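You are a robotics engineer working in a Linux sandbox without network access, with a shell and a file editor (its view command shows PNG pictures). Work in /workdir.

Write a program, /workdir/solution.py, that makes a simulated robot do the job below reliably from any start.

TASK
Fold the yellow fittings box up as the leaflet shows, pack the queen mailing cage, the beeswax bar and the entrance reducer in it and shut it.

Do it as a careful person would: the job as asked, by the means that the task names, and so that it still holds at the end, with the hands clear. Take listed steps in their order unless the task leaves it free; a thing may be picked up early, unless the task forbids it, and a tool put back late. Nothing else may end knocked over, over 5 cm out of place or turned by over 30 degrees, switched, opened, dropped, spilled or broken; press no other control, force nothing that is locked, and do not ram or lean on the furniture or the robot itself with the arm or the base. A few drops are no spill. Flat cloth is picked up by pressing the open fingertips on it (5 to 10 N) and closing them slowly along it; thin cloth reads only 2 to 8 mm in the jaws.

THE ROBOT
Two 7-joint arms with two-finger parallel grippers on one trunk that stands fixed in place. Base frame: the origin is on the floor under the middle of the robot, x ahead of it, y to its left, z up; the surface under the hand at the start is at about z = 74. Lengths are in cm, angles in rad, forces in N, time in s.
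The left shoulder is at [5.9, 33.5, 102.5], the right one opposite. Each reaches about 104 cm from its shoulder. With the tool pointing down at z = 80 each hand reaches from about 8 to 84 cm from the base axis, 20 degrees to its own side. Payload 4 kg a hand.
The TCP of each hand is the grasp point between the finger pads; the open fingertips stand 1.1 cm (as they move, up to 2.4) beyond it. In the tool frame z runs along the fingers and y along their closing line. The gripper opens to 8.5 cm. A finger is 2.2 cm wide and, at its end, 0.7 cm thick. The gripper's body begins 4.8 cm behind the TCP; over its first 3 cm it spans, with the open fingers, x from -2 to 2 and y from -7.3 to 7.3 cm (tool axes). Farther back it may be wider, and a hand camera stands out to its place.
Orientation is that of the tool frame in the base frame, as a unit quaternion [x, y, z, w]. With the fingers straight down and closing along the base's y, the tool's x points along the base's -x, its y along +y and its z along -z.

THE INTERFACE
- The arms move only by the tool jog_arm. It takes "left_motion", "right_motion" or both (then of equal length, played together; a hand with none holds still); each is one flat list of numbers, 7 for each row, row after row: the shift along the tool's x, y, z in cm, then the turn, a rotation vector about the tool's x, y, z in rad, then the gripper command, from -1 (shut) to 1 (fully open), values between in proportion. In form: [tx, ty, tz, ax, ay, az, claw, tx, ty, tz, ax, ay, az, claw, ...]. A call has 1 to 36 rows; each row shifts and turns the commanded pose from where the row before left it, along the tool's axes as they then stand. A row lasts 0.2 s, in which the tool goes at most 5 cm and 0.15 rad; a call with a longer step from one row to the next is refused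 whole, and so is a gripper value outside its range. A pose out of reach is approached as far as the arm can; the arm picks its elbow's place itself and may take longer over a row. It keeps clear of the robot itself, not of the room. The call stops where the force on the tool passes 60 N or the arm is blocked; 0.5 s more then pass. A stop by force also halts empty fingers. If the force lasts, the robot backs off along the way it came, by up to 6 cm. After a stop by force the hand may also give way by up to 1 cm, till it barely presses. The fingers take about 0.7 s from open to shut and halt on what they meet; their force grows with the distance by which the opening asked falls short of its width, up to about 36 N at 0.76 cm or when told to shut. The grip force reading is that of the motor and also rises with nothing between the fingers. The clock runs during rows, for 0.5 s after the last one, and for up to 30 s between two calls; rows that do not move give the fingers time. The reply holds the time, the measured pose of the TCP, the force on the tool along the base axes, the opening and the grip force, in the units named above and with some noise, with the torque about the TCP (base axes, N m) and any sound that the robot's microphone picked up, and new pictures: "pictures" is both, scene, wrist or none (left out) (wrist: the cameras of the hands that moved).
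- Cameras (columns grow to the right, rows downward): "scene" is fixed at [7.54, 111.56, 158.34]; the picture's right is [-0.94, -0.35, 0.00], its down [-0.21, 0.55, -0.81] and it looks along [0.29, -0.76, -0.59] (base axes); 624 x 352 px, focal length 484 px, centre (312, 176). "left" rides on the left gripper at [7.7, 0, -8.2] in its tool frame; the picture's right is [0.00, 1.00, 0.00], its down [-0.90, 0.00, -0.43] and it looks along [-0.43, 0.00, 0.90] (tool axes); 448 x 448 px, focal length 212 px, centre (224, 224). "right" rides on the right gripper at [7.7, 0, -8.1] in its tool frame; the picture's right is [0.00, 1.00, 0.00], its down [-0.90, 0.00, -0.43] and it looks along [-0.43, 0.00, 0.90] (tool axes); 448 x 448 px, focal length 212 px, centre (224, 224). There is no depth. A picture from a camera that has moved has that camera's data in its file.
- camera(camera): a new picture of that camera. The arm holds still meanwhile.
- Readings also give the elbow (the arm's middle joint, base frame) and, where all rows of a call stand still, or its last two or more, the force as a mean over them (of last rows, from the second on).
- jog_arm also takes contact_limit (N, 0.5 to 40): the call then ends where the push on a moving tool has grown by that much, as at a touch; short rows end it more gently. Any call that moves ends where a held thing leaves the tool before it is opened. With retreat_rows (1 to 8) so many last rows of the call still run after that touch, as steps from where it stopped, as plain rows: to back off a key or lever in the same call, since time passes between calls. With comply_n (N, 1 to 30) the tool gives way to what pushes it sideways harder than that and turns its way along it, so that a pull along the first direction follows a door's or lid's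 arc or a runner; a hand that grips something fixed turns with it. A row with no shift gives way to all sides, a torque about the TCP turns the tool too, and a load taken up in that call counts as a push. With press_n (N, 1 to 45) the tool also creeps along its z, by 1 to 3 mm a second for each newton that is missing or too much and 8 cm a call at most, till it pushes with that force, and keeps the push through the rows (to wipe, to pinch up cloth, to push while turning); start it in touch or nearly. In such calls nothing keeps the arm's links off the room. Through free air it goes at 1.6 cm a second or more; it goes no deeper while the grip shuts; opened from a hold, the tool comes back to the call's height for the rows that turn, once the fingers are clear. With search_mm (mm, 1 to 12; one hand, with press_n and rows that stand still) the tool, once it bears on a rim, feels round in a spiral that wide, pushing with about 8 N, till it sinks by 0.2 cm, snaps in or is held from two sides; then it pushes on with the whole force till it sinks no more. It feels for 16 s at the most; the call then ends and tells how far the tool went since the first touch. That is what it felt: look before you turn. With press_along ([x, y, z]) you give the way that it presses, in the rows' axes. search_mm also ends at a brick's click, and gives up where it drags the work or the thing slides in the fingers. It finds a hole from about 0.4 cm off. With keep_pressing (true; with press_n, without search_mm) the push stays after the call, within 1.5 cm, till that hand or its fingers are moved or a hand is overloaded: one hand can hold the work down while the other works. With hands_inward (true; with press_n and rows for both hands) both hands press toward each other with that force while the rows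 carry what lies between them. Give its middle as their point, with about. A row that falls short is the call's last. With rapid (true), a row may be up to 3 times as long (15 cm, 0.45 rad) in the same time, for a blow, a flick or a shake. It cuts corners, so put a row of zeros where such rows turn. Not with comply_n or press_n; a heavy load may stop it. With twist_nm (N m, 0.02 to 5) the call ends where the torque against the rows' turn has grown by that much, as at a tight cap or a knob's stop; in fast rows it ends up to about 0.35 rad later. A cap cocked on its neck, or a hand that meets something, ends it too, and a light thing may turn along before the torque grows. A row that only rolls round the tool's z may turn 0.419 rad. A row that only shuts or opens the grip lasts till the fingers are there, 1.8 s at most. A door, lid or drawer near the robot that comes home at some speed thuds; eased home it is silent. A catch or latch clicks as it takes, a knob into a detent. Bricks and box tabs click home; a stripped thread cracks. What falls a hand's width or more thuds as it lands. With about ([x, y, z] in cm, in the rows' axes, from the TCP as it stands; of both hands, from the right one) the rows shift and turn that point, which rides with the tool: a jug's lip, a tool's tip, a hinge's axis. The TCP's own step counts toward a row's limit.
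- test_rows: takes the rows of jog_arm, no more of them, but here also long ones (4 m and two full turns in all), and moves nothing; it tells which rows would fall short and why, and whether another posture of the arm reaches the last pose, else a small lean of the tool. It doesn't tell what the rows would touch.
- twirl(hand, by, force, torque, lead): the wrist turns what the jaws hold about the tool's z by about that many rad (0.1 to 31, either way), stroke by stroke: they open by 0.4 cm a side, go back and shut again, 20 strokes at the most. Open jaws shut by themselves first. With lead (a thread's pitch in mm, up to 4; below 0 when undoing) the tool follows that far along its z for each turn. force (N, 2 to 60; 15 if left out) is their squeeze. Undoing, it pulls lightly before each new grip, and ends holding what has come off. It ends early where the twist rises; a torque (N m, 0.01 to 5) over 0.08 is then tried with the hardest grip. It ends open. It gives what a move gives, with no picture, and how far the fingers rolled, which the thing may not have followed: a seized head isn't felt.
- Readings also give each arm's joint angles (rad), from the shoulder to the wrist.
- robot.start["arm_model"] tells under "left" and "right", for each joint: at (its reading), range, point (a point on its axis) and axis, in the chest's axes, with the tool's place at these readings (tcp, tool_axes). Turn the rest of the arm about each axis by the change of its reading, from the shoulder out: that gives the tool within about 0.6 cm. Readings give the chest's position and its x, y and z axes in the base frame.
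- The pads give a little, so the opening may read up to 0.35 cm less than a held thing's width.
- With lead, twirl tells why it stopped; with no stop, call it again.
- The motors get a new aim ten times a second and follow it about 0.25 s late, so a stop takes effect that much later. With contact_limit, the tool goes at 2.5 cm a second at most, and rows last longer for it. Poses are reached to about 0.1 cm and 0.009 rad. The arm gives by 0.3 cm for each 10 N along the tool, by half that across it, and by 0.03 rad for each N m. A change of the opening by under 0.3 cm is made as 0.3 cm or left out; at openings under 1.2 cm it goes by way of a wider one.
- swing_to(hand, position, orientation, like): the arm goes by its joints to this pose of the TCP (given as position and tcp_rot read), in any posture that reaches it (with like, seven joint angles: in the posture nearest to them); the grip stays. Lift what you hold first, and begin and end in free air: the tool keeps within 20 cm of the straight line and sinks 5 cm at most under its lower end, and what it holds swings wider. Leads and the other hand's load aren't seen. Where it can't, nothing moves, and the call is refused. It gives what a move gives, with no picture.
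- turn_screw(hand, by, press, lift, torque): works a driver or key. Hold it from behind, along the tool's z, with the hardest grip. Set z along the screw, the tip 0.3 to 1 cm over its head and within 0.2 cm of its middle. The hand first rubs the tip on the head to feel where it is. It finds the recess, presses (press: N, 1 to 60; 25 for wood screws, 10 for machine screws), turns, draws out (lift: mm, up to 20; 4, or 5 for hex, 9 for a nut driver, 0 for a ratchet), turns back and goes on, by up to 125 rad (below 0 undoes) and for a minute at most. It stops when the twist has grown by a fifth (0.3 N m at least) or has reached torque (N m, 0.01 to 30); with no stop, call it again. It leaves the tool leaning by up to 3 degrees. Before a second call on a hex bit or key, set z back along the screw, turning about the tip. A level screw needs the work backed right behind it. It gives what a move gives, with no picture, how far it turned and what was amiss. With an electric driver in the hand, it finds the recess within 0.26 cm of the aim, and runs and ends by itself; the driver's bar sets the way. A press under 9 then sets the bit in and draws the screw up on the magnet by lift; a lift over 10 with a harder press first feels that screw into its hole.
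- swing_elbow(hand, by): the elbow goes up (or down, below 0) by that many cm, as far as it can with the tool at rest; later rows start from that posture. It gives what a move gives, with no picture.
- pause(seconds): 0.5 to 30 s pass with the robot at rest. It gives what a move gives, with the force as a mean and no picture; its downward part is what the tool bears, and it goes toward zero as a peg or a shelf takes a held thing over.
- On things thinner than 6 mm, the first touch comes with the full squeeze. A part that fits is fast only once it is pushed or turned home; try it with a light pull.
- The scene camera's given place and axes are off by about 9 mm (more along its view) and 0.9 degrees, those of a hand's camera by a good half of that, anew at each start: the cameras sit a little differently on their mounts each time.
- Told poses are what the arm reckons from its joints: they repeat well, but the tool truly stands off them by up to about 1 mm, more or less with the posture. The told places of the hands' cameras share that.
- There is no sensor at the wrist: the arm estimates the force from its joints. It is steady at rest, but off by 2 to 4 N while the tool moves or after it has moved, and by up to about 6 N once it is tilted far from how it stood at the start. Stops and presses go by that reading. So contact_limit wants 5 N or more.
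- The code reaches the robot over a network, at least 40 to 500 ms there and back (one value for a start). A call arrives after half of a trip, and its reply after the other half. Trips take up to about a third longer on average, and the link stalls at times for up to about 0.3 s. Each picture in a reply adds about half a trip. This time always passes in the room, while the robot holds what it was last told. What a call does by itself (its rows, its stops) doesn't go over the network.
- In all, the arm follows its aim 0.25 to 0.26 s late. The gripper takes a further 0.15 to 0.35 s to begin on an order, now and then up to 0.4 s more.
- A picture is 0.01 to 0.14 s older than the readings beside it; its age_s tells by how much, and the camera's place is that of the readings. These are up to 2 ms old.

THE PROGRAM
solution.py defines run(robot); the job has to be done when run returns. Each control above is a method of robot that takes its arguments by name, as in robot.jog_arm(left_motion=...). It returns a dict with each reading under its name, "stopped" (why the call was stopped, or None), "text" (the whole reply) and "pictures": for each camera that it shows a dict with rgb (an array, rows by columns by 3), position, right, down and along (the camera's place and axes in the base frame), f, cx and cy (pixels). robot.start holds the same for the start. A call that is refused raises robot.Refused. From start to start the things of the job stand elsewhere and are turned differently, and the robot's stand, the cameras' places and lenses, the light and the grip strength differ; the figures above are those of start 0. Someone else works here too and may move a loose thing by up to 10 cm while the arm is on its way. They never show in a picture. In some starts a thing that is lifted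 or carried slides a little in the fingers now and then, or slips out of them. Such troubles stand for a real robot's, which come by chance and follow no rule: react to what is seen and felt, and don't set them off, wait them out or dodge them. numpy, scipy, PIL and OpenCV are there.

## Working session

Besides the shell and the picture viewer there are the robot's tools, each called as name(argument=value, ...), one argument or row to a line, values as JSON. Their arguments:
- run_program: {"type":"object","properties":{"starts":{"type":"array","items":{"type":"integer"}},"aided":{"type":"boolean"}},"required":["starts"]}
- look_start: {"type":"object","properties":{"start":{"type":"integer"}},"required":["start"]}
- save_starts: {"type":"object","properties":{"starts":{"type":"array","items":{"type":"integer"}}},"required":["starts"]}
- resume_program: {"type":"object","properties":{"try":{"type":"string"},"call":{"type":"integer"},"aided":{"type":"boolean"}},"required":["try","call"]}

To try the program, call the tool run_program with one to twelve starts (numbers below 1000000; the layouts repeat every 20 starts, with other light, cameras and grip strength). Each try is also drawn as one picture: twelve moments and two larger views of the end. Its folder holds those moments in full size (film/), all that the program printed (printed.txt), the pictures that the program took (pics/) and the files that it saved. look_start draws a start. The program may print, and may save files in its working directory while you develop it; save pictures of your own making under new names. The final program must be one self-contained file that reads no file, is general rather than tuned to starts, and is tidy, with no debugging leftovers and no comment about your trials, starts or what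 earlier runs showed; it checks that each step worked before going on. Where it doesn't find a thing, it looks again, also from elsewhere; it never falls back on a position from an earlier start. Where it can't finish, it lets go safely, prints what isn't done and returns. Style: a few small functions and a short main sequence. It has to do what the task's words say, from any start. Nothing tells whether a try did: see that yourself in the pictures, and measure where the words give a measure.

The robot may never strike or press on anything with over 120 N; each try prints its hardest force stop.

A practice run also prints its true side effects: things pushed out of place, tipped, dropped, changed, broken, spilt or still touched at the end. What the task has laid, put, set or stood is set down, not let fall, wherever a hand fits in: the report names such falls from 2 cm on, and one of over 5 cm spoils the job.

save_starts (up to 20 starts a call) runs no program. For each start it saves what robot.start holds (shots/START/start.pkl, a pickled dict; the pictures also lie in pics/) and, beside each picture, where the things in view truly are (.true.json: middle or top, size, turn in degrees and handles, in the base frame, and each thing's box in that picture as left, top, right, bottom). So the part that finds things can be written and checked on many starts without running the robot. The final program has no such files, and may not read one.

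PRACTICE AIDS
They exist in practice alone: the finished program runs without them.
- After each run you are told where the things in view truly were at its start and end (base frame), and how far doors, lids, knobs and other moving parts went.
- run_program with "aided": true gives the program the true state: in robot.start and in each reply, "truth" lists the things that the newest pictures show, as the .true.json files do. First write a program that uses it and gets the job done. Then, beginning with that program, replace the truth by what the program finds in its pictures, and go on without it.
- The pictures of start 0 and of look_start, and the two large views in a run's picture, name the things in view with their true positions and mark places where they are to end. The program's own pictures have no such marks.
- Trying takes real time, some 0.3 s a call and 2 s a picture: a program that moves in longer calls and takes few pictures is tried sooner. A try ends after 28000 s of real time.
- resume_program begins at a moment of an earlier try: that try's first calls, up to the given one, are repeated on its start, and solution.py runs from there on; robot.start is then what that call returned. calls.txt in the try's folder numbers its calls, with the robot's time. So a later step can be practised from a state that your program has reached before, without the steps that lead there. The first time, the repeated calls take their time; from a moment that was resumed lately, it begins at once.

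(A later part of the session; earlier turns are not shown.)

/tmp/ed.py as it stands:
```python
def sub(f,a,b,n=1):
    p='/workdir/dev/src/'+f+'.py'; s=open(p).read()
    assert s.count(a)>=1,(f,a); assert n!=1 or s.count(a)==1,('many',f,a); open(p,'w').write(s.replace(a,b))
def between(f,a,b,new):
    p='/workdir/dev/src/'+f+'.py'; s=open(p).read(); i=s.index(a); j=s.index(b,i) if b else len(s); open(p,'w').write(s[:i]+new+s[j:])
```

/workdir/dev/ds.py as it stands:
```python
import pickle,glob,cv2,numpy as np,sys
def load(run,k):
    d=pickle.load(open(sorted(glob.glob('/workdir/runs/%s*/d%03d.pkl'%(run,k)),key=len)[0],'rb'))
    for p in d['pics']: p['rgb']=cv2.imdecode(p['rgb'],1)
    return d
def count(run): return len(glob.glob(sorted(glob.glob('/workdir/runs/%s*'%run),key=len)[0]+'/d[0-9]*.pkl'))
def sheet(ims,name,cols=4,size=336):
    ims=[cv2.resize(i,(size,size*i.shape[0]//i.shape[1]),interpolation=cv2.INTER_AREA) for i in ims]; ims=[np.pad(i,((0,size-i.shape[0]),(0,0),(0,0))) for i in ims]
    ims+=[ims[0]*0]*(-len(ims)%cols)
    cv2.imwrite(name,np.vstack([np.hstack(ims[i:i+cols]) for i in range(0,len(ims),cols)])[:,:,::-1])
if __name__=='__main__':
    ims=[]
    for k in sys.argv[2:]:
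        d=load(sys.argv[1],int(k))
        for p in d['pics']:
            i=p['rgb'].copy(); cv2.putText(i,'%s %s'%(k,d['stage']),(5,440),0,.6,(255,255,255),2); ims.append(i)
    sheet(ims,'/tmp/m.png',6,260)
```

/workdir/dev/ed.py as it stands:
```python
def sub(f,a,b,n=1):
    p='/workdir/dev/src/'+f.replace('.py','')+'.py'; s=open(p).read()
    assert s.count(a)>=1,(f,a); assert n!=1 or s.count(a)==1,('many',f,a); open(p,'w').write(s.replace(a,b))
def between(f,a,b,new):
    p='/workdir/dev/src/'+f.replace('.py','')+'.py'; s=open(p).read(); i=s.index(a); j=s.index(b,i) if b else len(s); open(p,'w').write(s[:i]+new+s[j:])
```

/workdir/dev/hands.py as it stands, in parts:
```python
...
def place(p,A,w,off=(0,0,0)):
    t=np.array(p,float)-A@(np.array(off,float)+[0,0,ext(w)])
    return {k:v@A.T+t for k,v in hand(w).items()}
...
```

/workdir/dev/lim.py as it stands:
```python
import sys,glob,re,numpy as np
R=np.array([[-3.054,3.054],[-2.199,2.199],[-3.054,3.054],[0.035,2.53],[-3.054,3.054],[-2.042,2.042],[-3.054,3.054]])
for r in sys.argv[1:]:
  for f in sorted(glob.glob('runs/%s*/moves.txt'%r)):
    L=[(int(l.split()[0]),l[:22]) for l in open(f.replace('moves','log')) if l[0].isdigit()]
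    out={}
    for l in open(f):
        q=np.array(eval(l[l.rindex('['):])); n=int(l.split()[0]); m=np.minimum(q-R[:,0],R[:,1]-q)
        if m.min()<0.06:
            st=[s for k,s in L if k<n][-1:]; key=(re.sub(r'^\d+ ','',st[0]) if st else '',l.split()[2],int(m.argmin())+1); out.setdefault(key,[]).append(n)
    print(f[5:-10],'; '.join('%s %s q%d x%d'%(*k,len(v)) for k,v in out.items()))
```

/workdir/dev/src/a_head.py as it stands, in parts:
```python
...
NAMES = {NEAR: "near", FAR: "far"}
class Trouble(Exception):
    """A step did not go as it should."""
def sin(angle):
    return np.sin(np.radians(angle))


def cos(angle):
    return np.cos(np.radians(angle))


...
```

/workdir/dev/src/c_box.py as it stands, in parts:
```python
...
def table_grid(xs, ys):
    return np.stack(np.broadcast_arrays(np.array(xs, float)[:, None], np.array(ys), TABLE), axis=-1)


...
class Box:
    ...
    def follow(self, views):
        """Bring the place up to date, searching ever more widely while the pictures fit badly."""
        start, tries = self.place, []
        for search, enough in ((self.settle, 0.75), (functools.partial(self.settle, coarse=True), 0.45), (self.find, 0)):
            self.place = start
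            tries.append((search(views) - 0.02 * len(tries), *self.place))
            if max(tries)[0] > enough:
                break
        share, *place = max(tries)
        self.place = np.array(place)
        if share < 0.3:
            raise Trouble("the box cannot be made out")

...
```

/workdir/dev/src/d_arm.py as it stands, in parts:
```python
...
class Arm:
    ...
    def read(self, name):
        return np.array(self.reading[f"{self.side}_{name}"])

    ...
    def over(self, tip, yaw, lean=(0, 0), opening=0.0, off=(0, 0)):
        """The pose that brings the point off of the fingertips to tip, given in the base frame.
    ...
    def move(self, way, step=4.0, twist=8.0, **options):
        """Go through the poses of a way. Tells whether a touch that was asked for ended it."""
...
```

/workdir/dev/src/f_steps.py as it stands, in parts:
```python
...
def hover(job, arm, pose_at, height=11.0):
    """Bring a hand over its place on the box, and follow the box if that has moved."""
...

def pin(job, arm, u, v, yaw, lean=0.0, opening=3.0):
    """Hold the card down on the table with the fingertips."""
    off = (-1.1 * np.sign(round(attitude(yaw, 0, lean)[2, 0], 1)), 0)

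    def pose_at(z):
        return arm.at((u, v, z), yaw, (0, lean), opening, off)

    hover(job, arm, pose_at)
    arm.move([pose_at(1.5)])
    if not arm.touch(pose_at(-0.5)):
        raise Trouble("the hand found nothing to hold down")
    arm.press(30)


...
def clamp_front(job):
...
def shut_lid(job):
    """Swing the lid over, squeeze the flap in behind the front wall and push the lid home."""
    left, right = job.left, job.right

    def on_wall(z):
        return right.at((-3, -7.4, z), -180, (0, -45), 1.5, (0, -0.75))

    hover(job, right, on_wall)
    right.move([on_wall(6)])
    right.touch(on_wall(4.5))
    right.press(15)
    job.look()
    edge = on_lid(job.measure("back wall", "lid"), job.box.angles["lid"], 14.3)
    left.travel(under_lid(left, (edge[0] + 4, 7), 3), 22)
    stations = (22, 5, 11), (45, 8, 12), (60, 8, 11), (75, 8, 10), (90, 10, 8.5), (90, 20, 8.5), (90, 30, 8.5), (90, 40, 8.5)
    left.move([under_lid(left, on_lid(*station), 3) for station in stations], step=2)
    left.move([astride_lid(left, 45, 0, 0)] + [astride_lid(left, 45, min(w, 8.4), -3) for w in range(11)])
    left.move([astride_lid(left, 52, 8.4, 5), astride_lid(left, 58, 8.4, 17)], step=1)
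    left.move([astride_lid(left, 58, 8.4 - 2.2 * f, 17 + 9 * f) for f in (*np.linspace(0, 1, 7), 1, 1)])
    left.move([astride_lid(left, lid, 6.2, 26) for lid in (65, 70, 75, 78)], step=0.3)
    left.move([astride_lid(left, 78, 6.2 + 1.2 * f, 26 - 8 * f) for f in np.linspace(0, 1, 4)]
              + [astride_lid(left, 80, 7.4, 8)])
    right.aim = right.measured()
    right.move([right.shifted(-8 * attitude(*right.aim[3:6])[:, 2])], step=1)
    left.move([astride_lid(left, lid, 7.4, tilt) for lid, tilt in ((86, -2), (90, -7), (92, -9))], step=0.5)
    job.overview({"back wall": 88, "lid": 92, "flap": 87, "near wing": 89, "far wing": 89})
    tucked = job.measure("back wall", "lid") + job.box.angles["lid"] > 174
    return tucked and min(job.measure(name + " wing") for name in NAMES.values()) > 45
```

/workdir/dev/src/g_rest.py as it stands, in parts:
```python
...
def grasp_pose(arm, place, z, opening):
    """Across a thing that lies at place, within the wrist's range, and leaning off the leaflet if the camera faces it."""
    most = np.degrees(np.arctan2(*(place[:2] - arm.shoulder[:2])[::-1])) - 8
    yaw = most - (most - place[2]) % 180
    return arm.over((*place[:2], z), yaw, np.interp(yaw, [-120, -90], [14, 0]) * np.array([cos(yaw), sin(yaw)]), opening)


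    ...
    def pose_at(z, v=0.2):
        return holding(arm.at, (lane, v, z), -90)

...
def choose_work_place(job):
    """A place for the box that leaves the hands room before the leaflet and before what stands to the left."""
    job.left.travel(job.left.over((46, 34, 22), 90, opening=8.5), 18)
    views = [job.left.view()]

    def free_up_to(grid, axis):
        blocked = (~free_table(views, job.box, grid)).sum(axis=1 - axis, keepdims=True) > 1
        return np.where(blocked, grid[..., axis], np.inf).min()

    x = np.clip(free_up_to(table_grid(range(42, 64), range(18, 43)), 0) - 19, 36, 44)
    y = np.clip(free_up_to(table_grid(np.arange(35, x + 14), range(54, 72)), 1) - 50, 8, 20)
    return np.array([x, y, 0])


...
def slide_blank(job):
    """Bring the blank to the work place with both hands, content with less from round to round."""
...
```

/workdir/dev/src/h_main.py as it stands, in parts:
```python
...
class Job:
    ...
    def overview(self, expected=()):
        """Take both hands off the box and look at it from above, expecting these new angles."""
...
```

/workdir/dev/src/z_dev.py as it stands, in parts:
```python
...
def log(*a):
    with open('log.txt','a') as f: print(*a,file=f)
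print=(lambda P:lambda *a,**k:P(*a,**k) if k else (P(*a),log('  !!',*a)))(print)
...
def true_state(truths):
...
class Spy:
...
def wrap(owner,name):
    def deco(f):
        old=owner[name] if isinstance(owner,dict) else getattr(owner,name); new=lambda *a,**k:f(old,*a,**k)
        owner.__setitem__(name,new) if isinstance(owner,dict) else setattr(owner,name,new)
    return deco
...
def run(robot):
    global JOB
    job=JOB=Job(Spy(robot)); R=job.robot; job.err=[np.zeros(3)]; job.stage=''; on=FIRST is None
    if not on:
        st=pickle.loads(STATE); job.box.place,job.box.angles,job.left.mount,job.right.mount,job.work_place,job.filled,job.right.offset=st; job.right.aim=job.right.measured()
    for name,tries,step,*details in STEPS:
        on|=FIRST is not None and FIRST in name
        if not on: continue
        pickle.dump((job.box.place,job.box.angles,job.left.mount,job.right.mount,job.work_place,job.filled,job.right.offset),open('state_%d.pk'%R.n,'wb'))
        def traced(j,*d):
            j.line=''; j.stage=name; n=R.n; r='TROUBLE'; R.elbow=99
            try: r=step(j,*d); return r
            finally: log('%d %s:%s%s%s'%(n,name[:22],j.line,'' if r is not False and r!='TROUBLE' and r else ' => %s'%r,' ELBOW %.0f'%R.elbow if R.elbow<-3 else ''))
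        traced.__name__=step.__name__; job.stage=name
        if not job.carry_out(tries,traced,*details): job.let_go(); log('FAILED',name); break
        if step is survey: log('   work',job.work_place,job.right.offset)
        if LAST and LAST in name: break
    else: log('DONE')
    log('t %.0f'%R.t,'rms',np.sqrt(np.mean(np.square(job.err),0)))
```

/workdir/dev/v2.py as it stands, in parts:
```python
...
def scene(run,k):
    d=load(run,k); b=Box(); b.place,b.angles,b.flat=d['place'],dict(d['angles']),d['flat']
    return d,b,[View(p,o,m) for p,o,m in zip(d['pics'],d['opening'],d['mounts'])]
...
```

```bash
cd /workdir; awk '/work \[/{print} /slide the/{p=1} p' runs/058_start105/log.txt | cut -c1-150 | tail -95
```

```text
   work [42. 20.  0.] [ 0.09 -0.06  0.  ]
71 slide the blank to the: [ -0.8  -3.  -27. ]
99 fold up the near side: NS=25/25(14 q0.94) NS=87(16 q0.85)
      142 travel l tip [18.64 -0.01 13.85] F [ 1.  0. -1.] w 3.05  [ 0.01 -0.02] FS=0 NS=89
      144 travel l tip [18.76  0.02 14.04] F [ 0. -0. -2.] w 3.05  [ 0.01 -0.02] FS=0 NS=89
      145 travel r tip [-5.38 -0.07 10.95] F [ 3.  1. -1.] w 3.00  [ 0.01 -0.02] NS=89 FS=0
      148 pin r tip [-5.47 -0.    1.57] F [ 1. -1.  0.] w 3.00  [-0.03  0.03] NS=89 FS=0
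      149 touch r tip [-5.48  0.05  0.36] F [ 2. -1.  1.] w 3.05 touch [-0.03  0.03] NS=89 FS=0
      150 press r tip [-5.45  0.21  0.31] F [ -2. -10.  31.] w 3.35  [-0.03  0.05] NS=89 FS=0
      151 travel l tip [15.66 -0.13 11.  ] F [ 1. -0.  0.] w 3.05  [-0.02  0.07] NS=89 FS=0
   154 NUDGE fittings box leaflet [ 0.7 -0.1  0. ] since 153
      154 pry_up l tip [15.57 -0.07  0.81] F [-1.  0. -0.] w 3.05  [-0.04  0.05] NS=89 FS=0
   155 NUDGE fittings box leaflet [ 0.1 -0.1  0. ] since 154
      155 touch l tip [15.7  -0.03  0.61] F [-0.  1.  0.] w 3.05 touch [-0.02  0.07] NS=89 FS=0
      156 pry_up l tip [14.36  0.18  0.53] F [19. -1.  0.] w 3.00  [-0.15  0.2 ] NS=89 FS=5
      157 pry_up l tip [11.75  0.13  4.42] F [9. 2. 7.] w 3.08  [-0.2   0.22] NS=89 FS=63
      158 pry_up l tip [16.   -0.01  5.23] F [-1.  0. -2.] w 3.05  [-0.18  0.22] NS=89 FS=29
      159 rise l tip [15.99 -0.06 10.88] F [-1. -0.  1.] w 3.05  [-0.16  0.24] NS=89 FS=29
      160 travel l tip [12.49  0.13 11.09] F [1. 1. 1.] w 3.05  [-0.16  0.24] NS=89 FS=29
      163 travel l tip [16.   -0.01 11.  ] F [-1. -1.  1.] w 3.05  [-0.    0.02] NS=89 FS=29
   166 NUDGE fittings box leaflet [ 0.5 -0.1  0. ] since 165
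      166 get_under l tip [16.09  0.01  0.83] F [-0. -1. -0.] w 3.05  [-0.04  0.06] NS=89 FS=29
      167 fold_side l tip [ 6.7  -0.01  2.97] F [5. 1. 9.] w 3.05  [-0.04  0.08] NS=89 FS=139
      168 fold_side l tip [ 6.31 -0.03  2.48] F [ 4.  2. 12.] w 3.08  [-0.04  0.08] NS=89 FS=147
      169 fold_side l tip [ 6.14 -0.07  2.23] F [ 6.  1. 15.] w 3.13  [-0.04  0.08] NS=89 FS=152
      170 fold_side l tip [ 5.91 -0.04  1.7 ] F [ 6.  0. 14.] w 3.08  [-0.04  0.08] FS=160 NS=89
      171 fold_side l tip [12.78  0.03 11.09] F [ 2.  1. -1.] w 3.00  [-0.    0.08] NS=89 FS=86
      172 rise l tip [12.79 -0.01 21.95] F [-0.  0.  0.] w 3.00  [-0.    0.08] NS=89 FS=86
      173 rise r tip [-5.42  0.18  0.36] F [ 2. -2.  2.] w 3.00 touch [-0.    0.08] NS=89 FS=86
      174 rise r tip [-5.37 -0.04 10.95] F [ 2. -2. -1.] w 3.00  [-0.    0.08] NS=89 FS=86
      175 travel l tip [ 1.91 20.98 22.05] F [ 0.  0. -0.] w 8.53  [-0.    0.08] NS=89 FS=86
      177 travel l tip [ 2.03 21.01 22.02] F [-0. -1. -2.] w 8.53  [-0.    0.08] NS=89 FS=86
      178 rise r tip [-5.35 -0.08 21.93] F [-2. -1. -1.] w 3.00  [-0.    0.08] NS=89 FS=86
      179 travel r tip [  6.12 -14.09  21.97] F [ 1. -2. -0.] w 8.53  [0.   0.09] FS=86
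141 fold up the far side: FS=29/29(19 q0.76) FS=85/86(21 q0.84)
t 303 rms [0.03 0.03 0.11]
```

```bash
cd /workdir; cat > /tmp/e.py <<'EOF'
exec(open('/workdir/dev/ed.py').read())
sub('g_rest',"table_grid(range(42, 64), range(18, 43)), 0) - 19, 36, 44)","table_grid(range(42, 66), range(15, 43)), 0) - 21, 37, 44)")
EOF
python3 /tmp/e.py; sed -n '108,112p' runs/056_start16/calls.txt | cut -c1-200; cat > solution.py <<'EOF'
import numpy as np
from scipy.spatial.transform import Rotation
np.set_printoptions(precision=2, suppress=True, linewidth=200)
def run(robot):
    def show(r):
        o=''
        for h in ('left','right'):
            Q=Rotation.from_quat(r[h+'_tcp_rot']).as_matrix()
            o+=' %s %s lean %s F %s T %s'%(h[0],np.array(r[h+'_position'])+Q[:,2]*2.33-[0,0,74],np.degrees(Q[:2,2]).round(1),np.round(r[h+'_force']),np.round(r[h+'_torque'],1))
        T={t['name'][20:]:t for t in r.get('truth') or []}
        print(o,r.get('stopped') and r['stopped'][:40],[(n,T[n].get('now'),T[n]['centre']) for n in ('left side','') if n in T])
    show(robot.start)
    for k in range(8):
        show(robot.jog_arm(right_motion=[-0.2 if k==0 else -0.35,0,0,0,0,0,3/4.26-1],pictures='both'))
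EOF
```

```text
108 168.7 s camera
109 170.1 s jog_arm
110 172.0 s jog_arm
111 174.2 s jog_arm
112 176.4 s jog_arm
```

resume_program(
  try="056_start16",
  call=110,
  aided=true,
)

```text
start 16: the program ran to its end; ended at 179 s after 8 calls; force stops 0; side effects: kit box is still touched; kit box left side is still touched; picture: runs/059_start16/film.png
truly, at the start (base frame, cm): yellow fittings box middle [35.7, 20.1, 74.1], turned 7.0 degrees; queen mailing cage middle [56.1, -3.7, 75.0], turned -153.0 degrees; yellow fittings box inside top [35.7, 20.3, 74.3], turned 7.0 degrees; beeswax bar middle [36.9, -4.1, 74.9], turned 31.0 degrees; entrance reducer middle [44.8, -19.3, 74.9], turned -11.0 degrees; fittings box leaflet middle [67.1, 27.4, 87.3], turned -88.0 degrees; yellow fittings box right back ear middle [45.5, 31.4, 74.1], turned to 0.0 degrees (shut 90.0, open 0.0); yellow fittings box right side middle [46.7, 21.5, 74.1], turned to 0.0 degrees (shut 90.0, open 0.0); yellow fittings box right lid wing middle [43.2, 41.1, 74.1], turned to 0.0 degrees (shut 90.0, open 0.0); yellow fittings box inner wall middle [37.6, 4.7, 74.1], turned to 0.0 degrees (shut 90.0, open 0.0); yellow fittings box back wall middle [34.5, 30.1, 74.1], turned to -0.0 degrees (shut 90.0, open 0.0); yellow fittings box right front ear middle [48.0, 11.3, 74.1], turned to -0.0 degrees (shut 90.0, open 0.0); yellow fittings box wall top middle [37.3, 7.4, 74.1], turned to -0.0 degrees (shut 90.0, open 0.0); yellow fittings box lid middle [33.3, 39.6, 74.1], turned to 0.0 degrees (shut 90.0, open 0.0); yellow fittings box front wall middle [37.0, 10.1, 74.1], turned to -0.0 degrees (shut 90.0, open 0.0); yellow fittings box lid flap middle [32.2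, 48.6, 74.1], turned to 0.0 degrees (shut 90.0, open 0.0)
truly, at the end (base frame, cm): yellow fittings box middle [38.2, 20.2, 74.1], turned 0.0 degrees; queen mailing cage middle [56.1, -3.7, 75.0], turned -153.0 degrees; yellow fittings box inside top [38.2, 20.4, 74.3], turned 0.0 degrees; beeswax bar middle [63.1, -16.2, 74.9], turned -10.0 degrees; yellow fittings box left side middle [27.1, 20.2, 74.1], turned to -0.0 degrees (shut 90.0, open 0.0); yellow fittings box right side middle [49.3, 20.3, 74.1], turned to 0.1 degrees (shut 90.0, open 0.0); yellow fittings box left back ear middle [27.1, 30.2, 74.1], turned to 0.1 degrees (shut 90.0, open 0.0); yellow fittings box left front ear middle [27.2, 9.9, 74.2], turned to 0.0 degrees (shut 90.0, open 0.0); yellow fittings box front wall middle [38.2, 10.2, 74.2], turned to 0.0 degrees (shut 90.0, open 0.0); yellow fittings box right back ear middle [49.2, 30.3, 74.2], turned to 0.1 degrees (shut 90.0, open 0.0); yellow fittings box back wall middle [38.2, 30.3, 74.1], turned to 0.1 degrees (shut 90.0, open 0.0); yellow fittings box right front ear middle [49.3, 10.0, 74.2], turned to 0.0 degrees (shut 90.0, open 0.0); yellow fittings box wall top middle [38.3, 7.4, 74.2], turned to 0.8 degrees (shut 90.0, open 0.0); yellow fittings box inner wall middle [38.3, 4.7, 74.2], turned to -0.0 degrees (shut 90.0, open 0.0); yellow fittings box left lid wing middle [28.1, 40.1, 74.2], turned to 0.2 degrees (shut 90.0, open 0.0); yellow fittings box lid middle [38.1, 39.9, 74.2], turned to -0.1 degrees (shut 90.0, open 0.0)
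truly, parts that move: yellow fittings box right back ear turns from 90 (shut) to 0 (open) degrees: 0 at the start, 0 to 0.1 on the way, 0.1 at the end; yellow fittings box right side turns from 90 (shut) to 0 (open) degrees: 0 at the start, 0 to 0.1 on the way, 0.1 at the end; yellow fittings box right lid wing turns from 90 (shut) to 0 (open) degrees: 0 at the start, 0 to 0.2 on the way, 0.2 at the end; yellow fittings box inner wall turns from 90 (shut) to 0 (open) degrees: 0 at the start, 0 to 0 on the way, -0 at the end; yellow fittings box back wall turns from 90 (shut) to 0 (open) degrees: -0 at the start, -0.1 to 0.1 on the way, 0.1 at the end; yellow fittings box right front ear turns from 90 (shut) to 0 (open) degrees: -0 at the start, -0 to -0 on the way, 0 at the end; yellow fittings box wall top turns from 90 (shut) to 0 (open) degrees: -0 at the start, -0 to 0.8 on the way, 0.8 at the end; yellow fittings box lid turns from 90 (shut) to 0 (open) degrees: 0 at the start, -0.1 to 0 on the way, -0.1 at the end
 l [43.35 20.29  0.2 ] lean [0.5 0.2] F [-3.  5. 31.] T [-0.3  0.4  0. ] r [22.35 20.12  0.01] lean [ 0.  -0.1] F [ 0.  2. -1.] T [-0.3  0.   0.1] stopped in row 5 (right hand): the force [('left side', 0.0, [26.8, 20.2, 74.2]), ('', None, [44.8, -19.3, 74.9])]
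 l [43.36 20.29  0.2 ] lean [0.5 0.2] F [-3.  5. 31.] T [-0.3  0.4  0. ] r [22.53 20.15  0.03] lean [0. 0.] F [ 0.  1. -2.] T [-0.2  0.1  0.1] None [('left side', 0.0, [26.8, 20.2, 74.2]), ('', None, [63.1, -16.2, 74.9])]
 l [43.36 20.29  0.2 ] lean [0.5 0.2] F [-3.  5. 31.] T [-0.3  0.3  0. ] r [22.92 20.13  0.04] lean [0. 0.] F [ 0.  1. -2.] T [-0.3  0.1  0.2] None [('left side', 0.0, [26.8, 20.2, 74.2]), ('', None, [63.1, -16.2, 74.9])]
 l [43.36 20.29  0.2 ] lean [0.5 0.2] F [-3.  5. 31.] T [-0.3  0.3  0. ] r [23.28 20.12  0.01] lean [0. 0.] F [-0.  1. -0.] T [-0.2 -0.   0. ] None [('left side', 0.0, [26.8, 20.2, 74.2]), ('', None, [63.1, -16.2, 74.9])]
 l [43.36 20.29  0.2 ] lean [0.5 0.2] F [-3.  5. 31.] T [-0.3  0.4  0. ] r [23.38 20.19  0.06] lean [-0.2 -0. ] F [-4.  0.  1.] T [ 0.  -0.   0.1] None [('left side', -0.0, [26.8, 20.2, 74.1]), ('', None, [63.1, -16.2, 74.9])]
 l [43.36 20.29  0.21] lean [0.5 0.2] F [-3.  5. 31.] T [-0.3  0.4  0. ] r [23.39 20.19  0.06] lean [-0.5 -0.1] F [-8.  0.  1.] T [-0.  0.  0.] None [('left side', -0.0, [26.8, 20.2, 74.1]), ('', None, [63.1, -16.2, 74.9])]
 l [43.38 20.29  0.21] lean [0.5 0.2] F [-2.  5. 31.] T [-0.3  0.4  0.1] r [23.41 20.19  0.06] lean [-0.7 -0.1] F [-11.   0.   2.] T [-0.1  0.1 -0.1] None [('left side', -0.0, [26.8, 20.2, 74.1]), ('', None, [63.1, -16.2, 74.9])]
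 l [43.54 20.26  0.24] lean [0.7 0.1] F [ 1.  4. 29.] T [-0.3  0.4 -0.1] r [23.56 20.16  0.05] lean [-0.9 -0.2] F [-13.  -1.   3.] T [-0.   0.1 -0.1] None [('left side', -0.0, [27.0, 20.2, 74.1]), ('', None, [63.1, -16.2, 74.9])]
 l [43.67 20.26  0.24] lean [0.8 0.1] F [ 2.  3. 28.] T [-0.2  0.3 -0.1] r [23.71 20.16  0.07] lean [-1.  -0.3] F [-16.  -2.   3.] T [-0.   0.1 -0.2] None [('left side', -0.0, [27.1, 20.2, 74.1]), ('', None, [63.1, -16.2, 74.9])]
```

```bash
cd /workdir; cat > /tmp/a.py <<'EOF'
exec(open('dev/v2.py').read())
import os
for r in sorted(glob.glob('runs/04[0-9]_*')+glob.glob('runs/05[0-8]_*')):
    last={}; out=''
    for f in sorted(glob.glob(r+'/d[0-9]*.pkl')):
        d=pickle.load(open(f,'rb'))
        if 'known' not in d: break
        now={n[:3]:np.array(t['centre'][:2]) for n,t in d['known'].items() if n[:3] in('que','bee','ent','fit')}
        P=true_state(d['truth'])[0] if d['kind']=='look' else None
        if P is not None: now['box']=P[:2]
        for n,p in now.items():
            if n in last and np.linalg.norm(p-last[n])>(2 if n!='fit' else .15):
                mine=(n=='box' and ('slide' in d['stage'] or 'raise' in d['stage'] or 'stand' in d['stage'])) or (n!='box' and n!='fit' and np.linalg.norm(p-last[n])>10.5)
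                if not mine: out+=' [%s %s %s %s]'%(f[-7:-4],d['stage'][:14],n,np.round(p-last[n],1))
            last[n]=p
    if out: print(r[5:],out)
EOF
python3 /tmp/a.py
```

```text
042_start3  [007 clear entrance ent [-6.5 -4.7]]
043_start3  [004  box [-2.2  0. ]] [006  box [-2.7  0.1]] [008  box [0.  3.3]] [012  box [0.2 2.1]] [014  box [0.6 3.6]]
044_start3  [007 clear entrance ent [-6.4 -4.7]]
047_start16  [006 clear beeswax  bee [ 2.1 -1.9]] [068 shut que [-0.4 -6.4]] [068 shut bee [ 0.5 -6. ]] [068 shut ent [ 0.3 -3.9]] [068 shut box [ 0.3 -3.6]]
048_start10  [006 clear beeswax  bee [ 2.5 -7.1]] [063 pack beeswax b bee [3.2 9.1]]
048_start16  [009 clear beeswax  bee [ 2.  -1.9]]
048_start7  [010 clear entrance ent [ 2.9 -6.1]] [065 pack queen mai que [1.9 3.9]] [066 pack queen mai que [2.2 4.4]] [068 pack queen mai que [5.7 6.7]]
052_start1  [066 pack the beesw bee [ 2.2 -8.9]]
054_start7  [008 clear the blan ent [  1.7 -10.3]]
055_start6  [018  box [0.6 4.6]] [020  box [-0.4 -4.1]]
056_start18  [005 clear the blan ent [-1.8 -5.1]]
058_start105  [019 fold up the fa fit [ 0.8 -0.2]] [021 fold up the fa fit [ 0.5 -0.1]]
```

```bash
cd /workdir; cat > /tmp/e.py <<'EOF'
exec(open('/workdir/dev/ed.py').read())
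sub('f_steps','''def pin(job, arm, u, v, yaw, lean=0.0, opening=3.0):''','''def keep_at_work_place(job):
    """Bring the box back if it has been moved far; the step then begins anew."""
    if np.any(np.abs(job.box.place - job.work_place) > [3, 4, 10]):
        job.overview()
        if job.box.angles.get("inner wall", 0) > 80:
            clamp_front(job)
        else:
            slide_blank(job)
        raise Trouble("the box had been moved")


def pin(job, arm, u, v, yaw, lean=0.0, opening=3.0):''')
sub('f_steps','''    hover(job, arm, pose_at)
    arm.move([pose_at(1.5)])''','''    hover(job, arm, pose_at)
    keep_at_work_place(job)
    arm.move([pose_at(1.5)])''')
sub('f_steps','''    hover(job, right, on_wall)
''','''    hover(job, right, on_wall)
    keep_at_work_place(job)
''')
sub('f_steps','for name in NAMES.values()) > 45','for name in NAMES.values()) > 35')
sub('f_steps','''    stations = (22, 5, 11), (45, 8, 12), (60, 8, 11), (75, 8, 10), (90, 10, 8.5), (90, 20, 8.5), (90, 30, 8.5), (90, 40, 8.5)
''','''    stations = [(22, 5, 11), (45, 8, 12), (60, 8, 11), (75, 8, 10)] + [(90, lid, 8.5) for lid in (10, 20, 30, 40)]
''')
sub('g_rest','''"""Across a thing that lies at place, within the wrist's range, and leaning off the leaflet if the camera faces it."""''','''"""Across a thing at a place, within the wrist's range, and leaning off the leaflet if the camera faces it."""''')
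sub('g_rest','''    return arm.over((*place[:2], z), yaw, np.interp(yaw, [-120, -90], [14, 0]) * np.array([cos(yaw), sin(yaw)]), opening)''','''    lean = np.interp(yaw, [-120, -90], [14, 0])
    return arm.over((*place[:2], z), yaw, (lean * cos(yaw), lean * sin(yaw)), opening)''')
sub('c_box','''        for search, enough in ((self.settle, 0.75), (functools.partial(self.settle, coarse=True), 0.45), (self.find, 0)):
''','''        wider = functools.partial(self.settle, coarse=True)
        for search, enough in ((self.settle, 0.75), (wider, 0.45), (self.find, 0)):
''')
sub('z_dev',"        traced.__name__=step.__name__; job.stage=name\n","        traced.__name__=step.__name__; job.stage=name\n        if 'HOOK' in globals(): HOOK(job,name)\n")
EOF
python3 /tmp/e.py; dev/mk3; cat >> solution.py <<'EOF'
def HOOK(job,name):
    d={'slide the blank to the work place':(-3,-6,0),'fold up the far side':(3,6,0),'fold in the front ears':(0,-7,0),'roll the front wall over and seat its tabs':(0,7,0),'crease the far wing':(0,-7,0),'shut the lid':(0,7,0)}.get(name)
    if d: job.work_place=job.work_place+d; log('   HOOK work',job.work_place)
EOF
```

```text
(no output)
```

run_program(
  starts=[24,32],
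  aided=true,
)

```text
start 24: the program ran to its end; ended at 1430 s after 743 calls; force stops 0; side effects: none; picture: runs/060_start24/film.png
truly, at the start (base frame, cm): yellow fittings box middle [47.4, 15.6, 74.1], turned -6.0 degrees; queen mailing cage middle [33.2, -6.2, 75.0], turned -26.0 degrees; yellow fittings box inside top [47.5, 15.8, 74.3], turned -6.0 degrees; beeswax bar middle [46.7, -16.1, 74.9], turned -89.0 degrees; entrance reducer middle [60.6, -15.0, 74.9], turned -58.0 degrees; yellow fittings box inner wall middle [45.9, 0.2, 74.1], turned to 0.0 degrees (shut 90.0, open 0.0); yellow fittings box back wall middle [48.4, 25.6, 74.1], turned to -0.0 degrees (shut 90.0, open 0.0); yellow fittings box wall top middle [46.2, 2.9, 74.1], turned to -0.0 degrees (shut 90.0, open 0.0); yellow fittings box lid middle [49.4, 35.1, 74.1], turned to 0.0 degrees (shut 90.0, open 0.0); yellow fittings box right front ear middle [57.4, 4.3, 74.1], turned to -0.0 degrees (shut 90.0, open 0.0); yellow fittings box left back ear middle [37.4, 26.7, 74.1], turned to 0.0 degrees (shut 90.0, open 0.0); yellow fittings box right back ear middle [59.4, 24.5, 74.1], turned to 0.0 degrees (shut 90.0, open 0.0); yellow fittings box front wall middle [46.5, 5.6, 74.1], turned to -0.0 degrees (shut 90.0, open 0.0); yellow fittings box left side middle [36.4, 16.7, 74.1], turned to 0.0 degrees (shut 90.0, open 0.0); yellow fittings box right side middle [58.5, 14.5, 74.1], turned to 0.0 degrees (shut 90.0, open 0.0); yellow fittings box left lid wing middle [39.4, 36.4, 74.1], turned to 0.0 degrees (shut 90.0, open 0.0)
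truly, at the end (base frame, cm): yellow fittings box inside top [43.1, 20.2, 74.3], turned 0.0 degrees; yellow fittings box wall top middle [43.1, 12.7, 79.0], turned to 80.9 degrees (shut 90.0, open 0.0); yellow fittings box front wall middle [43.1, 12.4, 76.6], turned to 89.5 degrees (shut 90.0, open 0.0); yellow fittings box inner wall middle [43.1, 13.1, 76.7], turned to 98.1 degrees (shut 90.0, open 0.0); yellow fittings box lid flap middle [43.1, 13.6, 76.7], turned to 85.9 degrees (shut 90.0, open 0.0); yellow fittings box lid middle [43.1, 20.8, 78.8], turned to 93.8 degrees (shut 90.0, open 0.0); yellow fittings box back wall middle [43.1, 27.8, 76.6], turned to 87.4 degrees (shut 90.0, open 0.0); yellow fittings box right lid wing middle [51.4, 20.5, 77.0], turned to 88.5 degrees (shut 90.0, open 0.0); yellow fittings box right side middle [51.8, 20.1, 76.6], turned to 89.4 degrees (shut 90.0, open 0.0); yellow fittings box left lid wing middle [34.9, 20.5, 77.0], turned to 88.6 degrees (shut 90.0, open 0.0); yellow fittings box left side middle [34.4, 20.1, 76.6], turned to 89.4 degrees (shut 90.0, open 0.0); fittings box leaflet middle [75.2, 34.6, 87.3], turned -77.0 degrees
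truly, parts that move: yellow fittings box inner wall turns from 90 (shut) to 0 (open) degrees: 0 at the start, 0 to 121 on the way, 98.1 at the end; yellow fittings box back wall turns from 90 (shut) to 0 (open) degrees: -0 at the start, -1.1 to 90.5 on the way, 87.4 at the end; yellow fittings box wall top turns from 90 (shut) to 0 (open) degrees: -0 at the start, -0 to 92.5 on the way, 80.9 at the end; yellow fittings box lid turns from 90 (shut) to 0 (open) degrees: 0 at the start, -0.4 to 93.8 on the way, 93.8 at the end; yellow fittings box right front ear turns from 90 (shut) to 0 (open) degrees: -0 at the start, -73.8 to 106.4 on the way, 89.6 at the end; yellow fittings box left back ear turns from 90 (shut) to 0 (open) degrees: 0 at the start, -71.3 to 89.6 on the way, 89.6 at the end; yellow fittings box right back ear turns from 90 (shut) to 0 (open) degrees: 0 at the start, -73.7 to 90 on the way, 89.5 at the end; yellow fittings box front wall turns from 90 (shut) to 0 (open) degrees: -0 at the start, -0.1 to 92.5 on the way, 89.5 at the end
fold_side: the box had been moved
fold_front_ears: the box had been moved
fold_front: the box had been moved
crease: the box had been moved
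shut_lid: the box had been moved

start 32: the program ran to its end; ended at 1912 s after 847 calls; force stops 0; side effects: none; picture: runs/060_start32/film.png
truly, at the start (base frame, cm): yellow fittings box middle [37.6, 18.3, 74.1], turned 23.0 degrees; queen mailing cage middle [27.5, -2.7, 75.0], turned -174.0 degrees; yellow fittings box inside top [37.5, 18.5, 74.3], turned 23.0 degrees; beeswax bar middle [44.5, -7.2, 74.9], turned 97.0 degrees; entrance reducer middle [55.9, 1.3, 74.9], turned -113.0 degrees; yellow fittings box inner wall middle [43.6, 4.0, 74.1], turned to 0.0 degrees (shut 90.0, open 0.0); fittings box leaflet middle [68.3, 35.0, 87.3], turned -74.0 degrees; yellow fittings box wall top middle [42.5, 6.5, 74.1], turned to -0.0 degrees (shut 90.0, open 0.0); yellow fittings box front wall middle [41.5, 9.0, 74.1], turned to -0.0 degrees (shut 90.0, open 0.0); yellow fittings box right back ear middle [43.9, 31.8, 74.1], turned to 0.0 degrees (shut 90.0, open 0.0); yellow fittings box right lid wing middle [39.2, 40.6, 74.1], turned to 0.0 degrees (shut 90.0, open 0.0); yellow fittings box right front ear middle [51.7, 13.1, 74.1], turned to -0.0 degrees (shut 90.0, open 0.0); yellow fittings box left front ear middle [31.4, 4.6, 74.1], turned to -0.0 degrees (shut 90.0, open 0.0); yellow fittings box right side middle [47.8, 22.6, 74.1], turned to 0.0 degrees (shut 90.0, open 0.0); yellow fittings box lid middle [30.0, 36.4, 74.1], turned to 0.0 degrees (shut 90.0, open 0.0); yellow fittings box back wall middle [33.7, 27.6, 74.1], turned to -0.0 degrees (shut 90.0, open 0.0)
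truly, at the end (base frame, cm): yellow fittings box inside top [37.2, 20.2, 74.3], turned 0.0 degrees; yellow fittings box wall top middle [37.1, 12.7, 79.0], turned to 82.8 degrees (shut 90.0, open 0.0); yellow fittings box front wall middle [37.1, 12.4, 76.6], turned to 89.4 degrees (shut 90.0, open 0.0); yellow fittings box inner wall middle [37.1, 13.1, 76.7], turned to 96.3 degrees (shut 90.0, open 0.0); yellow fittings box lid flap middle [37.1, 13.5, 76.5], turned to 85.1 degrees (shut 90.0, open 0.0); yellow fittings box lid middle [37.2, 20.8, 78.7], turned to 94.6 degrees (shut 90.0, open 0.0); yellow fittings box back wall middle [37.2, 27.8, 76.6], turned to 87.5 degrees (shut 90.0, open 0.0); yellow fittings box right side middle [45.8, 20.0, 76.6], turned to 89.6 degrees (shut 90.0, open 0.0); yellow fittings box right lid wing middle [45.4, 20.4, 76.8], turned to 88.3 degrees (shut 90.0, open 0.0); yellow fittings box left lid wing middle [28.9, 20.6, 76.8], turned to 88.2 degrees (shut 90.0, open 0.0); yellow fittings box left side middle [28.5, 20.1, 76.6], turned to 89.6 degrees (shut 90.0, open 0.0); fittings box leaflet middle [68.3, 35.0, 87.3], turned -74.0 degrees
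truly, parts that move: yellow fittings box inner wall turns from 90 (shut) to 0 (open) degrees: 0 at the start, 0 to 120.5 on the way, 96.3 at the end; yellow fittings box wall top turns from 90 (shut) to 0 (open) degrees: -0 at the start, -0 to 94.1 on the way, 82.8 at the end; yellow fittings box front wall turns from 90 (shut) to 0 (open) degrees: -0 at the start, -0.1 to 92.3 on the way, 89.4 at the end; yellow fittings box right back ear turns from 90 (shut) to 0 (open) degrees: 0 at the start, -74.1 to 90 on the way, 89.5 at the end; yellow fittings box right lid wing turns from 90 (shut) to 0 (open) degrees: 0 at the start, 0 to 111.8 on the way, 88.3 at the end; yellow fittings box right front ear turns from 90 (shut) to 0 (open) degrees: -0 at the start, -74.2 to 105.2 on the way, 89.6 at the end; yellow fittings box left front ear turns from 90 (shut) to 0 (open) degrees: -0 at the start, -71.6 to 105.2 on the way, 89.6 at the end; yellow fittings box right side turns from 90 (shut) to 0 (open) degrees: 0 at the start, 0 to 159.8 on the way, 89.6 at the end
fold_side: the box had been moved
fold_front_ears: the box had been moved
fold_front: the box had been moved
crease: the box had been moved
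pack: the thing is not between the fingers
shut_lid: the box had been moved
```

```bash
cd /workdir; cat > dev/sum <<'EOF'
#!/bin/bash
# sum RUN: the noteworthy lines of each log
for d in /workdir/runs/$1_*; do echo "== ${d##*_}"; grep -E "=>|!!|look|ELBOW|NUDGE|HOOK|pack|clear|shut|work |slide|STOP|roll|DONE|FAIL|^t " $d/log.txt | cut -c1-${2:-200}; done
EOF
chmod +x dev/sum; dev/sum 060; python3 dev/lim.py 060_start32 | tail -15
```

```text
== start24
   work [43. 20.  0.] [-0.09 -0.15  0.  ]
40 clear the blank's way: 3:q0.3b0.2 3:e0.1 4:b0.1 4:e0.1 5: 5:e0.1 6:q0.1b0.2 6:
   HOOK work [40. 14.  0.]
51 slide the blank to the: [ 7.5  1.7 -5.7]
   HOOK work [43. 20.  0.]
119 fold up the far side: [-1.8 -5.9 -3.5] => TROUBLE
  !! fold_side: the box had been moved
   HOOK work [43. 13.  0.]
212 fold in the front ears: [ 0.3  7.4 -0.4] => TROUBLE
  !! fold_front_ears: the box had been moved
   HOOK work [43. 20.  0.]
283 roll the front wall ov: [ 0.  -7.5 -0.3] => TROUBLE
  !! fold_front: the box had been moved
326 roll the front wall ov: FW=4/10,WT=24/13(44 q0.72)
   HOOK work [43. 13.  0.]
490 crease the far wing: => TROUBLE
  !! crease: the box had been moved
627 pack the queen mailing: 75:q0.2b0.2 76:q0.2b0.2
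645 pack the beeswax bar: 78:b0.2 79:b0.1
664 pack the entrance redu: 81:e!60,-14 82:e0.1
   HOOK work [43. 20.  0.]
683 shut the lid: => TROUBLE
  !! shut_lid: the box had been moved
714 shut the lid: BW=23,LID=12/9(89 q0.63) BW=87/87,LID=95/94(90 q0.92) NW=78(90 q0.91) FW=60/88(90 q0.91)
DONE
t 1430 rms [0.05 0.07 0.15]
== start32
   work [37. 20.  0.] [ 0.06 -0.19  0.  ]
36 clear the blank's way: 3:b0.3 4:b0.2 => False
59 clear the blank's way: 5:b0.1 5: 6:b0.0 6:e0.2 7:e0.1 => False
80 clear the blank's way: 8:b0.1 8:e0.3 9:b0.1 9:e0.2 10:q0.2 11:q0.3 => False
102 clear the blank's way: 12:q0.2b0.4 12:e0.2 13:q0.1b0.0 13:e0.2 14: 14: 15: 15:e0.1
   HOOK work [34. 14.  0.]
111 slide the blank to the: [ 3.6  4.4 22.6]
   HOOK work [37. 20.  0.]
184 fold up the far side: [-2.3 -5.9  2.7] => TROUBLE
  !! fold_side: the box had been moved
   HOOK work [37. 13.  0.]
274 fold in the front ears: [0.1 7.6 0. ] => TROUBLE
  !! fold_front_ears: the box had been moved
   HOOK work [37. 20.  0.]
345 roll the front wall ov: [ 0.3 -7.4 -0.2] => TROUBLE
  !! fold_front: the box had been moved
392 roll the front wall ov: FW=6/10,WT=23/15(53 q0.66)
   HOOK work [37. 13.  0.]
557 crease the far wing: => TROUBLE
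  !! crease: the box had been moved
709 pack the queen mailing: 86:b0.1 87:q0.1b0.1 88:q0.2b0.3 => TROUBLE
  !! pack: the thing is not between the fingers
  746 look93 [36.99 12.71 -0.4 ] moved [ 0.01 -0.37  0.13] err [-0.06 -0.2  -0.29] q 0.42
732 pack the queen mailing: 90:b0.1 91:q0.2b0.0 92:q0.2
752 pack the beeswax bar: 94:b0.1 95:b0.2
  784 look99 [36.87 12.99 -0.4 ] moved [ 0.28 -0.13  0.29] err [-0.06  0.15 -0.09] q 0.47
771 pack the entrance redu: 97:e0.3 98:e0.2
   HOOK work [37. 20.  0.]
790 shut the lid: => TROUBLE
  !! shut_lid: the box had been moved
820 shut the lid: BW=24,LID=11/10(105 q0.60) BW=89/88,LID=92/95(106 q0.89) NW=96(106 q0.91) FW=67/88(106 q0.91)
DONE
t 1911 rms [0.06 0.14 0.16]
060_start32 survey the table:
 l q4 x1; fold in the back e l q4 x2; crease the near wi l q4 x15; crease the near wi l q7 x4
```

```bash
cd /workdir; awk '$1>=715 && $1<=745' runs/060_start32/moves.txt | cut -c1-90; cat > /tmp/a.py <<'EOF'
exec(open('dev/v2.py').read())
ims=[]
for k in (87,88,91,92):
    d,b,V=scene('060_start32',k); print(k,d['n'],{n[:3]:(t['centre'],t['yaw']) for n,t in d['known'].items() if n[:3] in('que','bee','ent')}); ims.append(V[0].picture['rgb'])
sheet(ims,'/tmp/m.png',4,350)
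EOF
python3 /tmp/a.py
```

```text
716 travel r tip [ 27.08 -16.93   9.02] F [-0.  1.  0.] w 5.53  [40.2, -22.7, 124.8] [0.30
717 travel r tip [ 27.09 -17.     8.03] F [1. 0. 3.] w 5.53  [40.4, -22.69, 124.5] [0.307,
719 pick_up r tip [ 27.23 -16.81   6.  ] F [1. 1. 1.] w 5.53  [40.9, -22.49, 123.51] [0.30
720 pick_up r tip [ 27.21 -16.89   0.51] F [1. 1. 1.] w 5.53  [42.2, -22.09, 121.0] [0.309
721 grip r tip [ 27.23 -16.85   0.18] F [1. 1. 1.] w 2.72  [42.2, -22.09, 121.0] [0.309, 1
722 grip r tip [ 27.23 -16.84   0.13] F [1. 1. 1.] w 1.23  [42.2, -22.09, 121.0] [0.309, 1
723 grip r tip [ 27.23 -16.85   0.13] F [1. 1. 1.] w 0.48  [42.2, -22.09, 121.0] [0.309, 1
724 let_go l tip [ 1.81 20.94 22.  ] F [ 1. -1. -0.] w 8.52  [12.11, 38.5, 143.81] [-0.649
725 grip r tip [ 27.23 -16.85   0.13] F [1. 1. 1.] w 1.96  [42.2, -22.09, 121.0] [0.309, 1
726 let_go r tip [ 27.22 -16.83   8.2 ] F [0. 1. 0.] w 1.96  [40.41, -22.7, 124.5] [0.309,
727 rise r tip [ 27.22 -16.8   11.01] F [0. 1. 0.] w 1.96  [39.82, -22.69, 125.39] [0.312,
728 travel l tip [ 2.01 21.   22.02] F [-1. -0.  0.] w 8.52  [12.3, 38.59, 143.7] [-0.646,
729 rise r tip [ 27.18 -16.73  21.99] F [0. 1. 2.] w 1.96  [38.31, -21.9, 127.1] [0.351, 0
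730 travel r tip [  6.09 -14.34  22.03] F [2. 1. 1.] w 8.52  [26.4, -25.91, 138.6] [0.365,
733 travel r tip [  7.3  -21.31  17.04] F [-0.  1.  2.] w 8.52  [26.5, -28.91, 139.0] [0.2
735 travel r tip [ 17.36 -22.05  16.94] F [-1.  2.  2.] w 8.52  [27.12, -27.9, 138.51] [0.
737 travel r tip [ 35.58 -15.55   9.  ] F [1. 1. 1.] w 5.53  [43.1, -20.2, 117.69] [0.347,
738 travel r tip [ 35.62 -15.58   7.95] F [1. 1. 3.] w 5.53  [43.31, -20.33, 117.3] [0.344
740 pick_up r tip [ 35.81 -15.93   6.2 ] F [1. 1. 2.] w 5.53  [43.51, -20.71, 117.1] [0.33
741 pick_up r tip [ 35.83 -15.94   0.59] F [-0.  1.  2.] w 5.53  [44.29, -20.7, 114.8] [0.
742 grip r tip [ 35.86 -15.91   0.34] F [-0.  1.  4.] w 3.20  [44.33, -20.59, 114.92] [0.3
743 rise r tip [ 35.85 -15.93   3.98] F [1. 2. 1.] w 3.20  [43.7, -20.71, 116.41] [0.33, 1
744 travel r tip [ -4.54 -16.22   4.05] F [1. 1. 1.] w 3.20  [20.51, -14.81, 137.51] [0.92
87 715 {'que': ([63.9, -4.0, 75.0], 171.0), 'bee': ([61.0, -14.1, 74.9], 170.0), 'ent': ([42.0, -15.2, 74.9], -10.0)}
88 718 {'que': ([63.9, -4.0, 75.0], 171.0), 'bee': ([61.0, -14.1, 74.9], 170.0), 'ent': ([42.0, -15.2, 74.9], -10.0)}
91 736 {'que': ([72.4, -2.9, 75.0], 170.0), 'bee': ([61.0, -14.1, 74.9], 170.0), 'ent': ([42.0, -15.2, 74.9], -10.0)}
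92 739 {'que': ([72.4, -2.9, 75.0], 170.0), 'bee': ([61.0, -14.1, 74.9], 170.0), 'ent': ([42.0, -15.2, 74.9], -10.0)}
```

View /tmp/m.png

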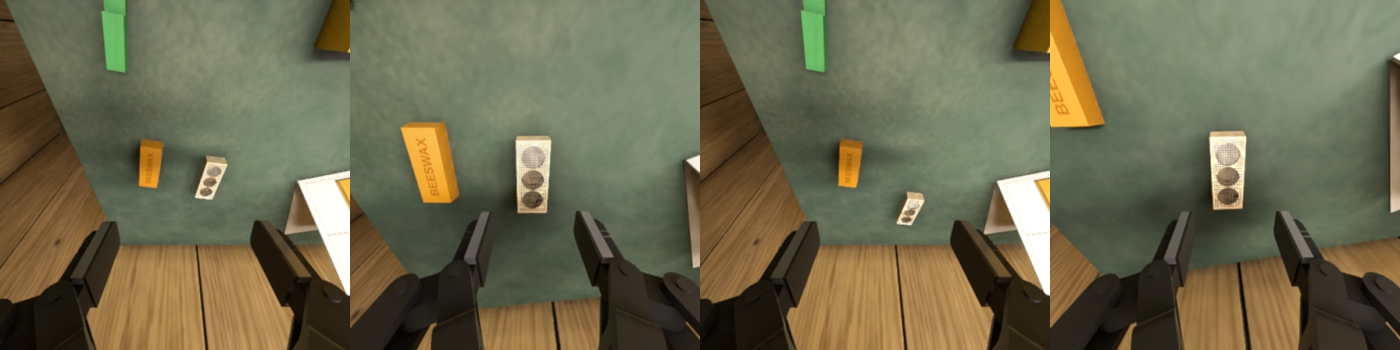

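```bash
cd /workdir; ls runs/056_start19/state*; dev/mk3 "'shut the lid'" None "('shut the lid','back wall','lid','flap','near wing','far wing')" runs/056_start19/state_531.pk; cat >> solution.py <<'EOF'
TRY=[0]
@wrap(globals(),'astride_lid')
def _(old,arm,lid,opening,tilt):
    if TRY[0]==0 and lid>=58: opening=8.4; tilt=min(tilt,8)
    return old(arm,lid,opening,tilt)
@wrap(Job,'overview')
def _(old,s,*a): TRY[0]+=1; return old(s,*a)
EOF
```

```text
runs/056_start19/state_0.pk
runs/056_start19/state_147.pk
runs/056_start19/state_187.pk
runs/056_start19/state_2.pk
runs/056_start19/state_210.pk
runs/056_start19/state_251.pk
runs/056_start19/state_282.pk
runs/056_start19/state_310.pk
runs/056_start19/state_333.pk
runs/056_start19/state_369.pk
runs/056_start19/state_38.pk
runs/056_start19/state_406.pk
runs/056_start19/state_447.pk
runs/056_start19/state_475.pk
runs/056_start19/state_49.pk
runs/056_start19/state_493.pk
runs/056_start19/state_512.pk
runs/056_start19/state_531.pk
runs/056_start19/state_94.pk
```

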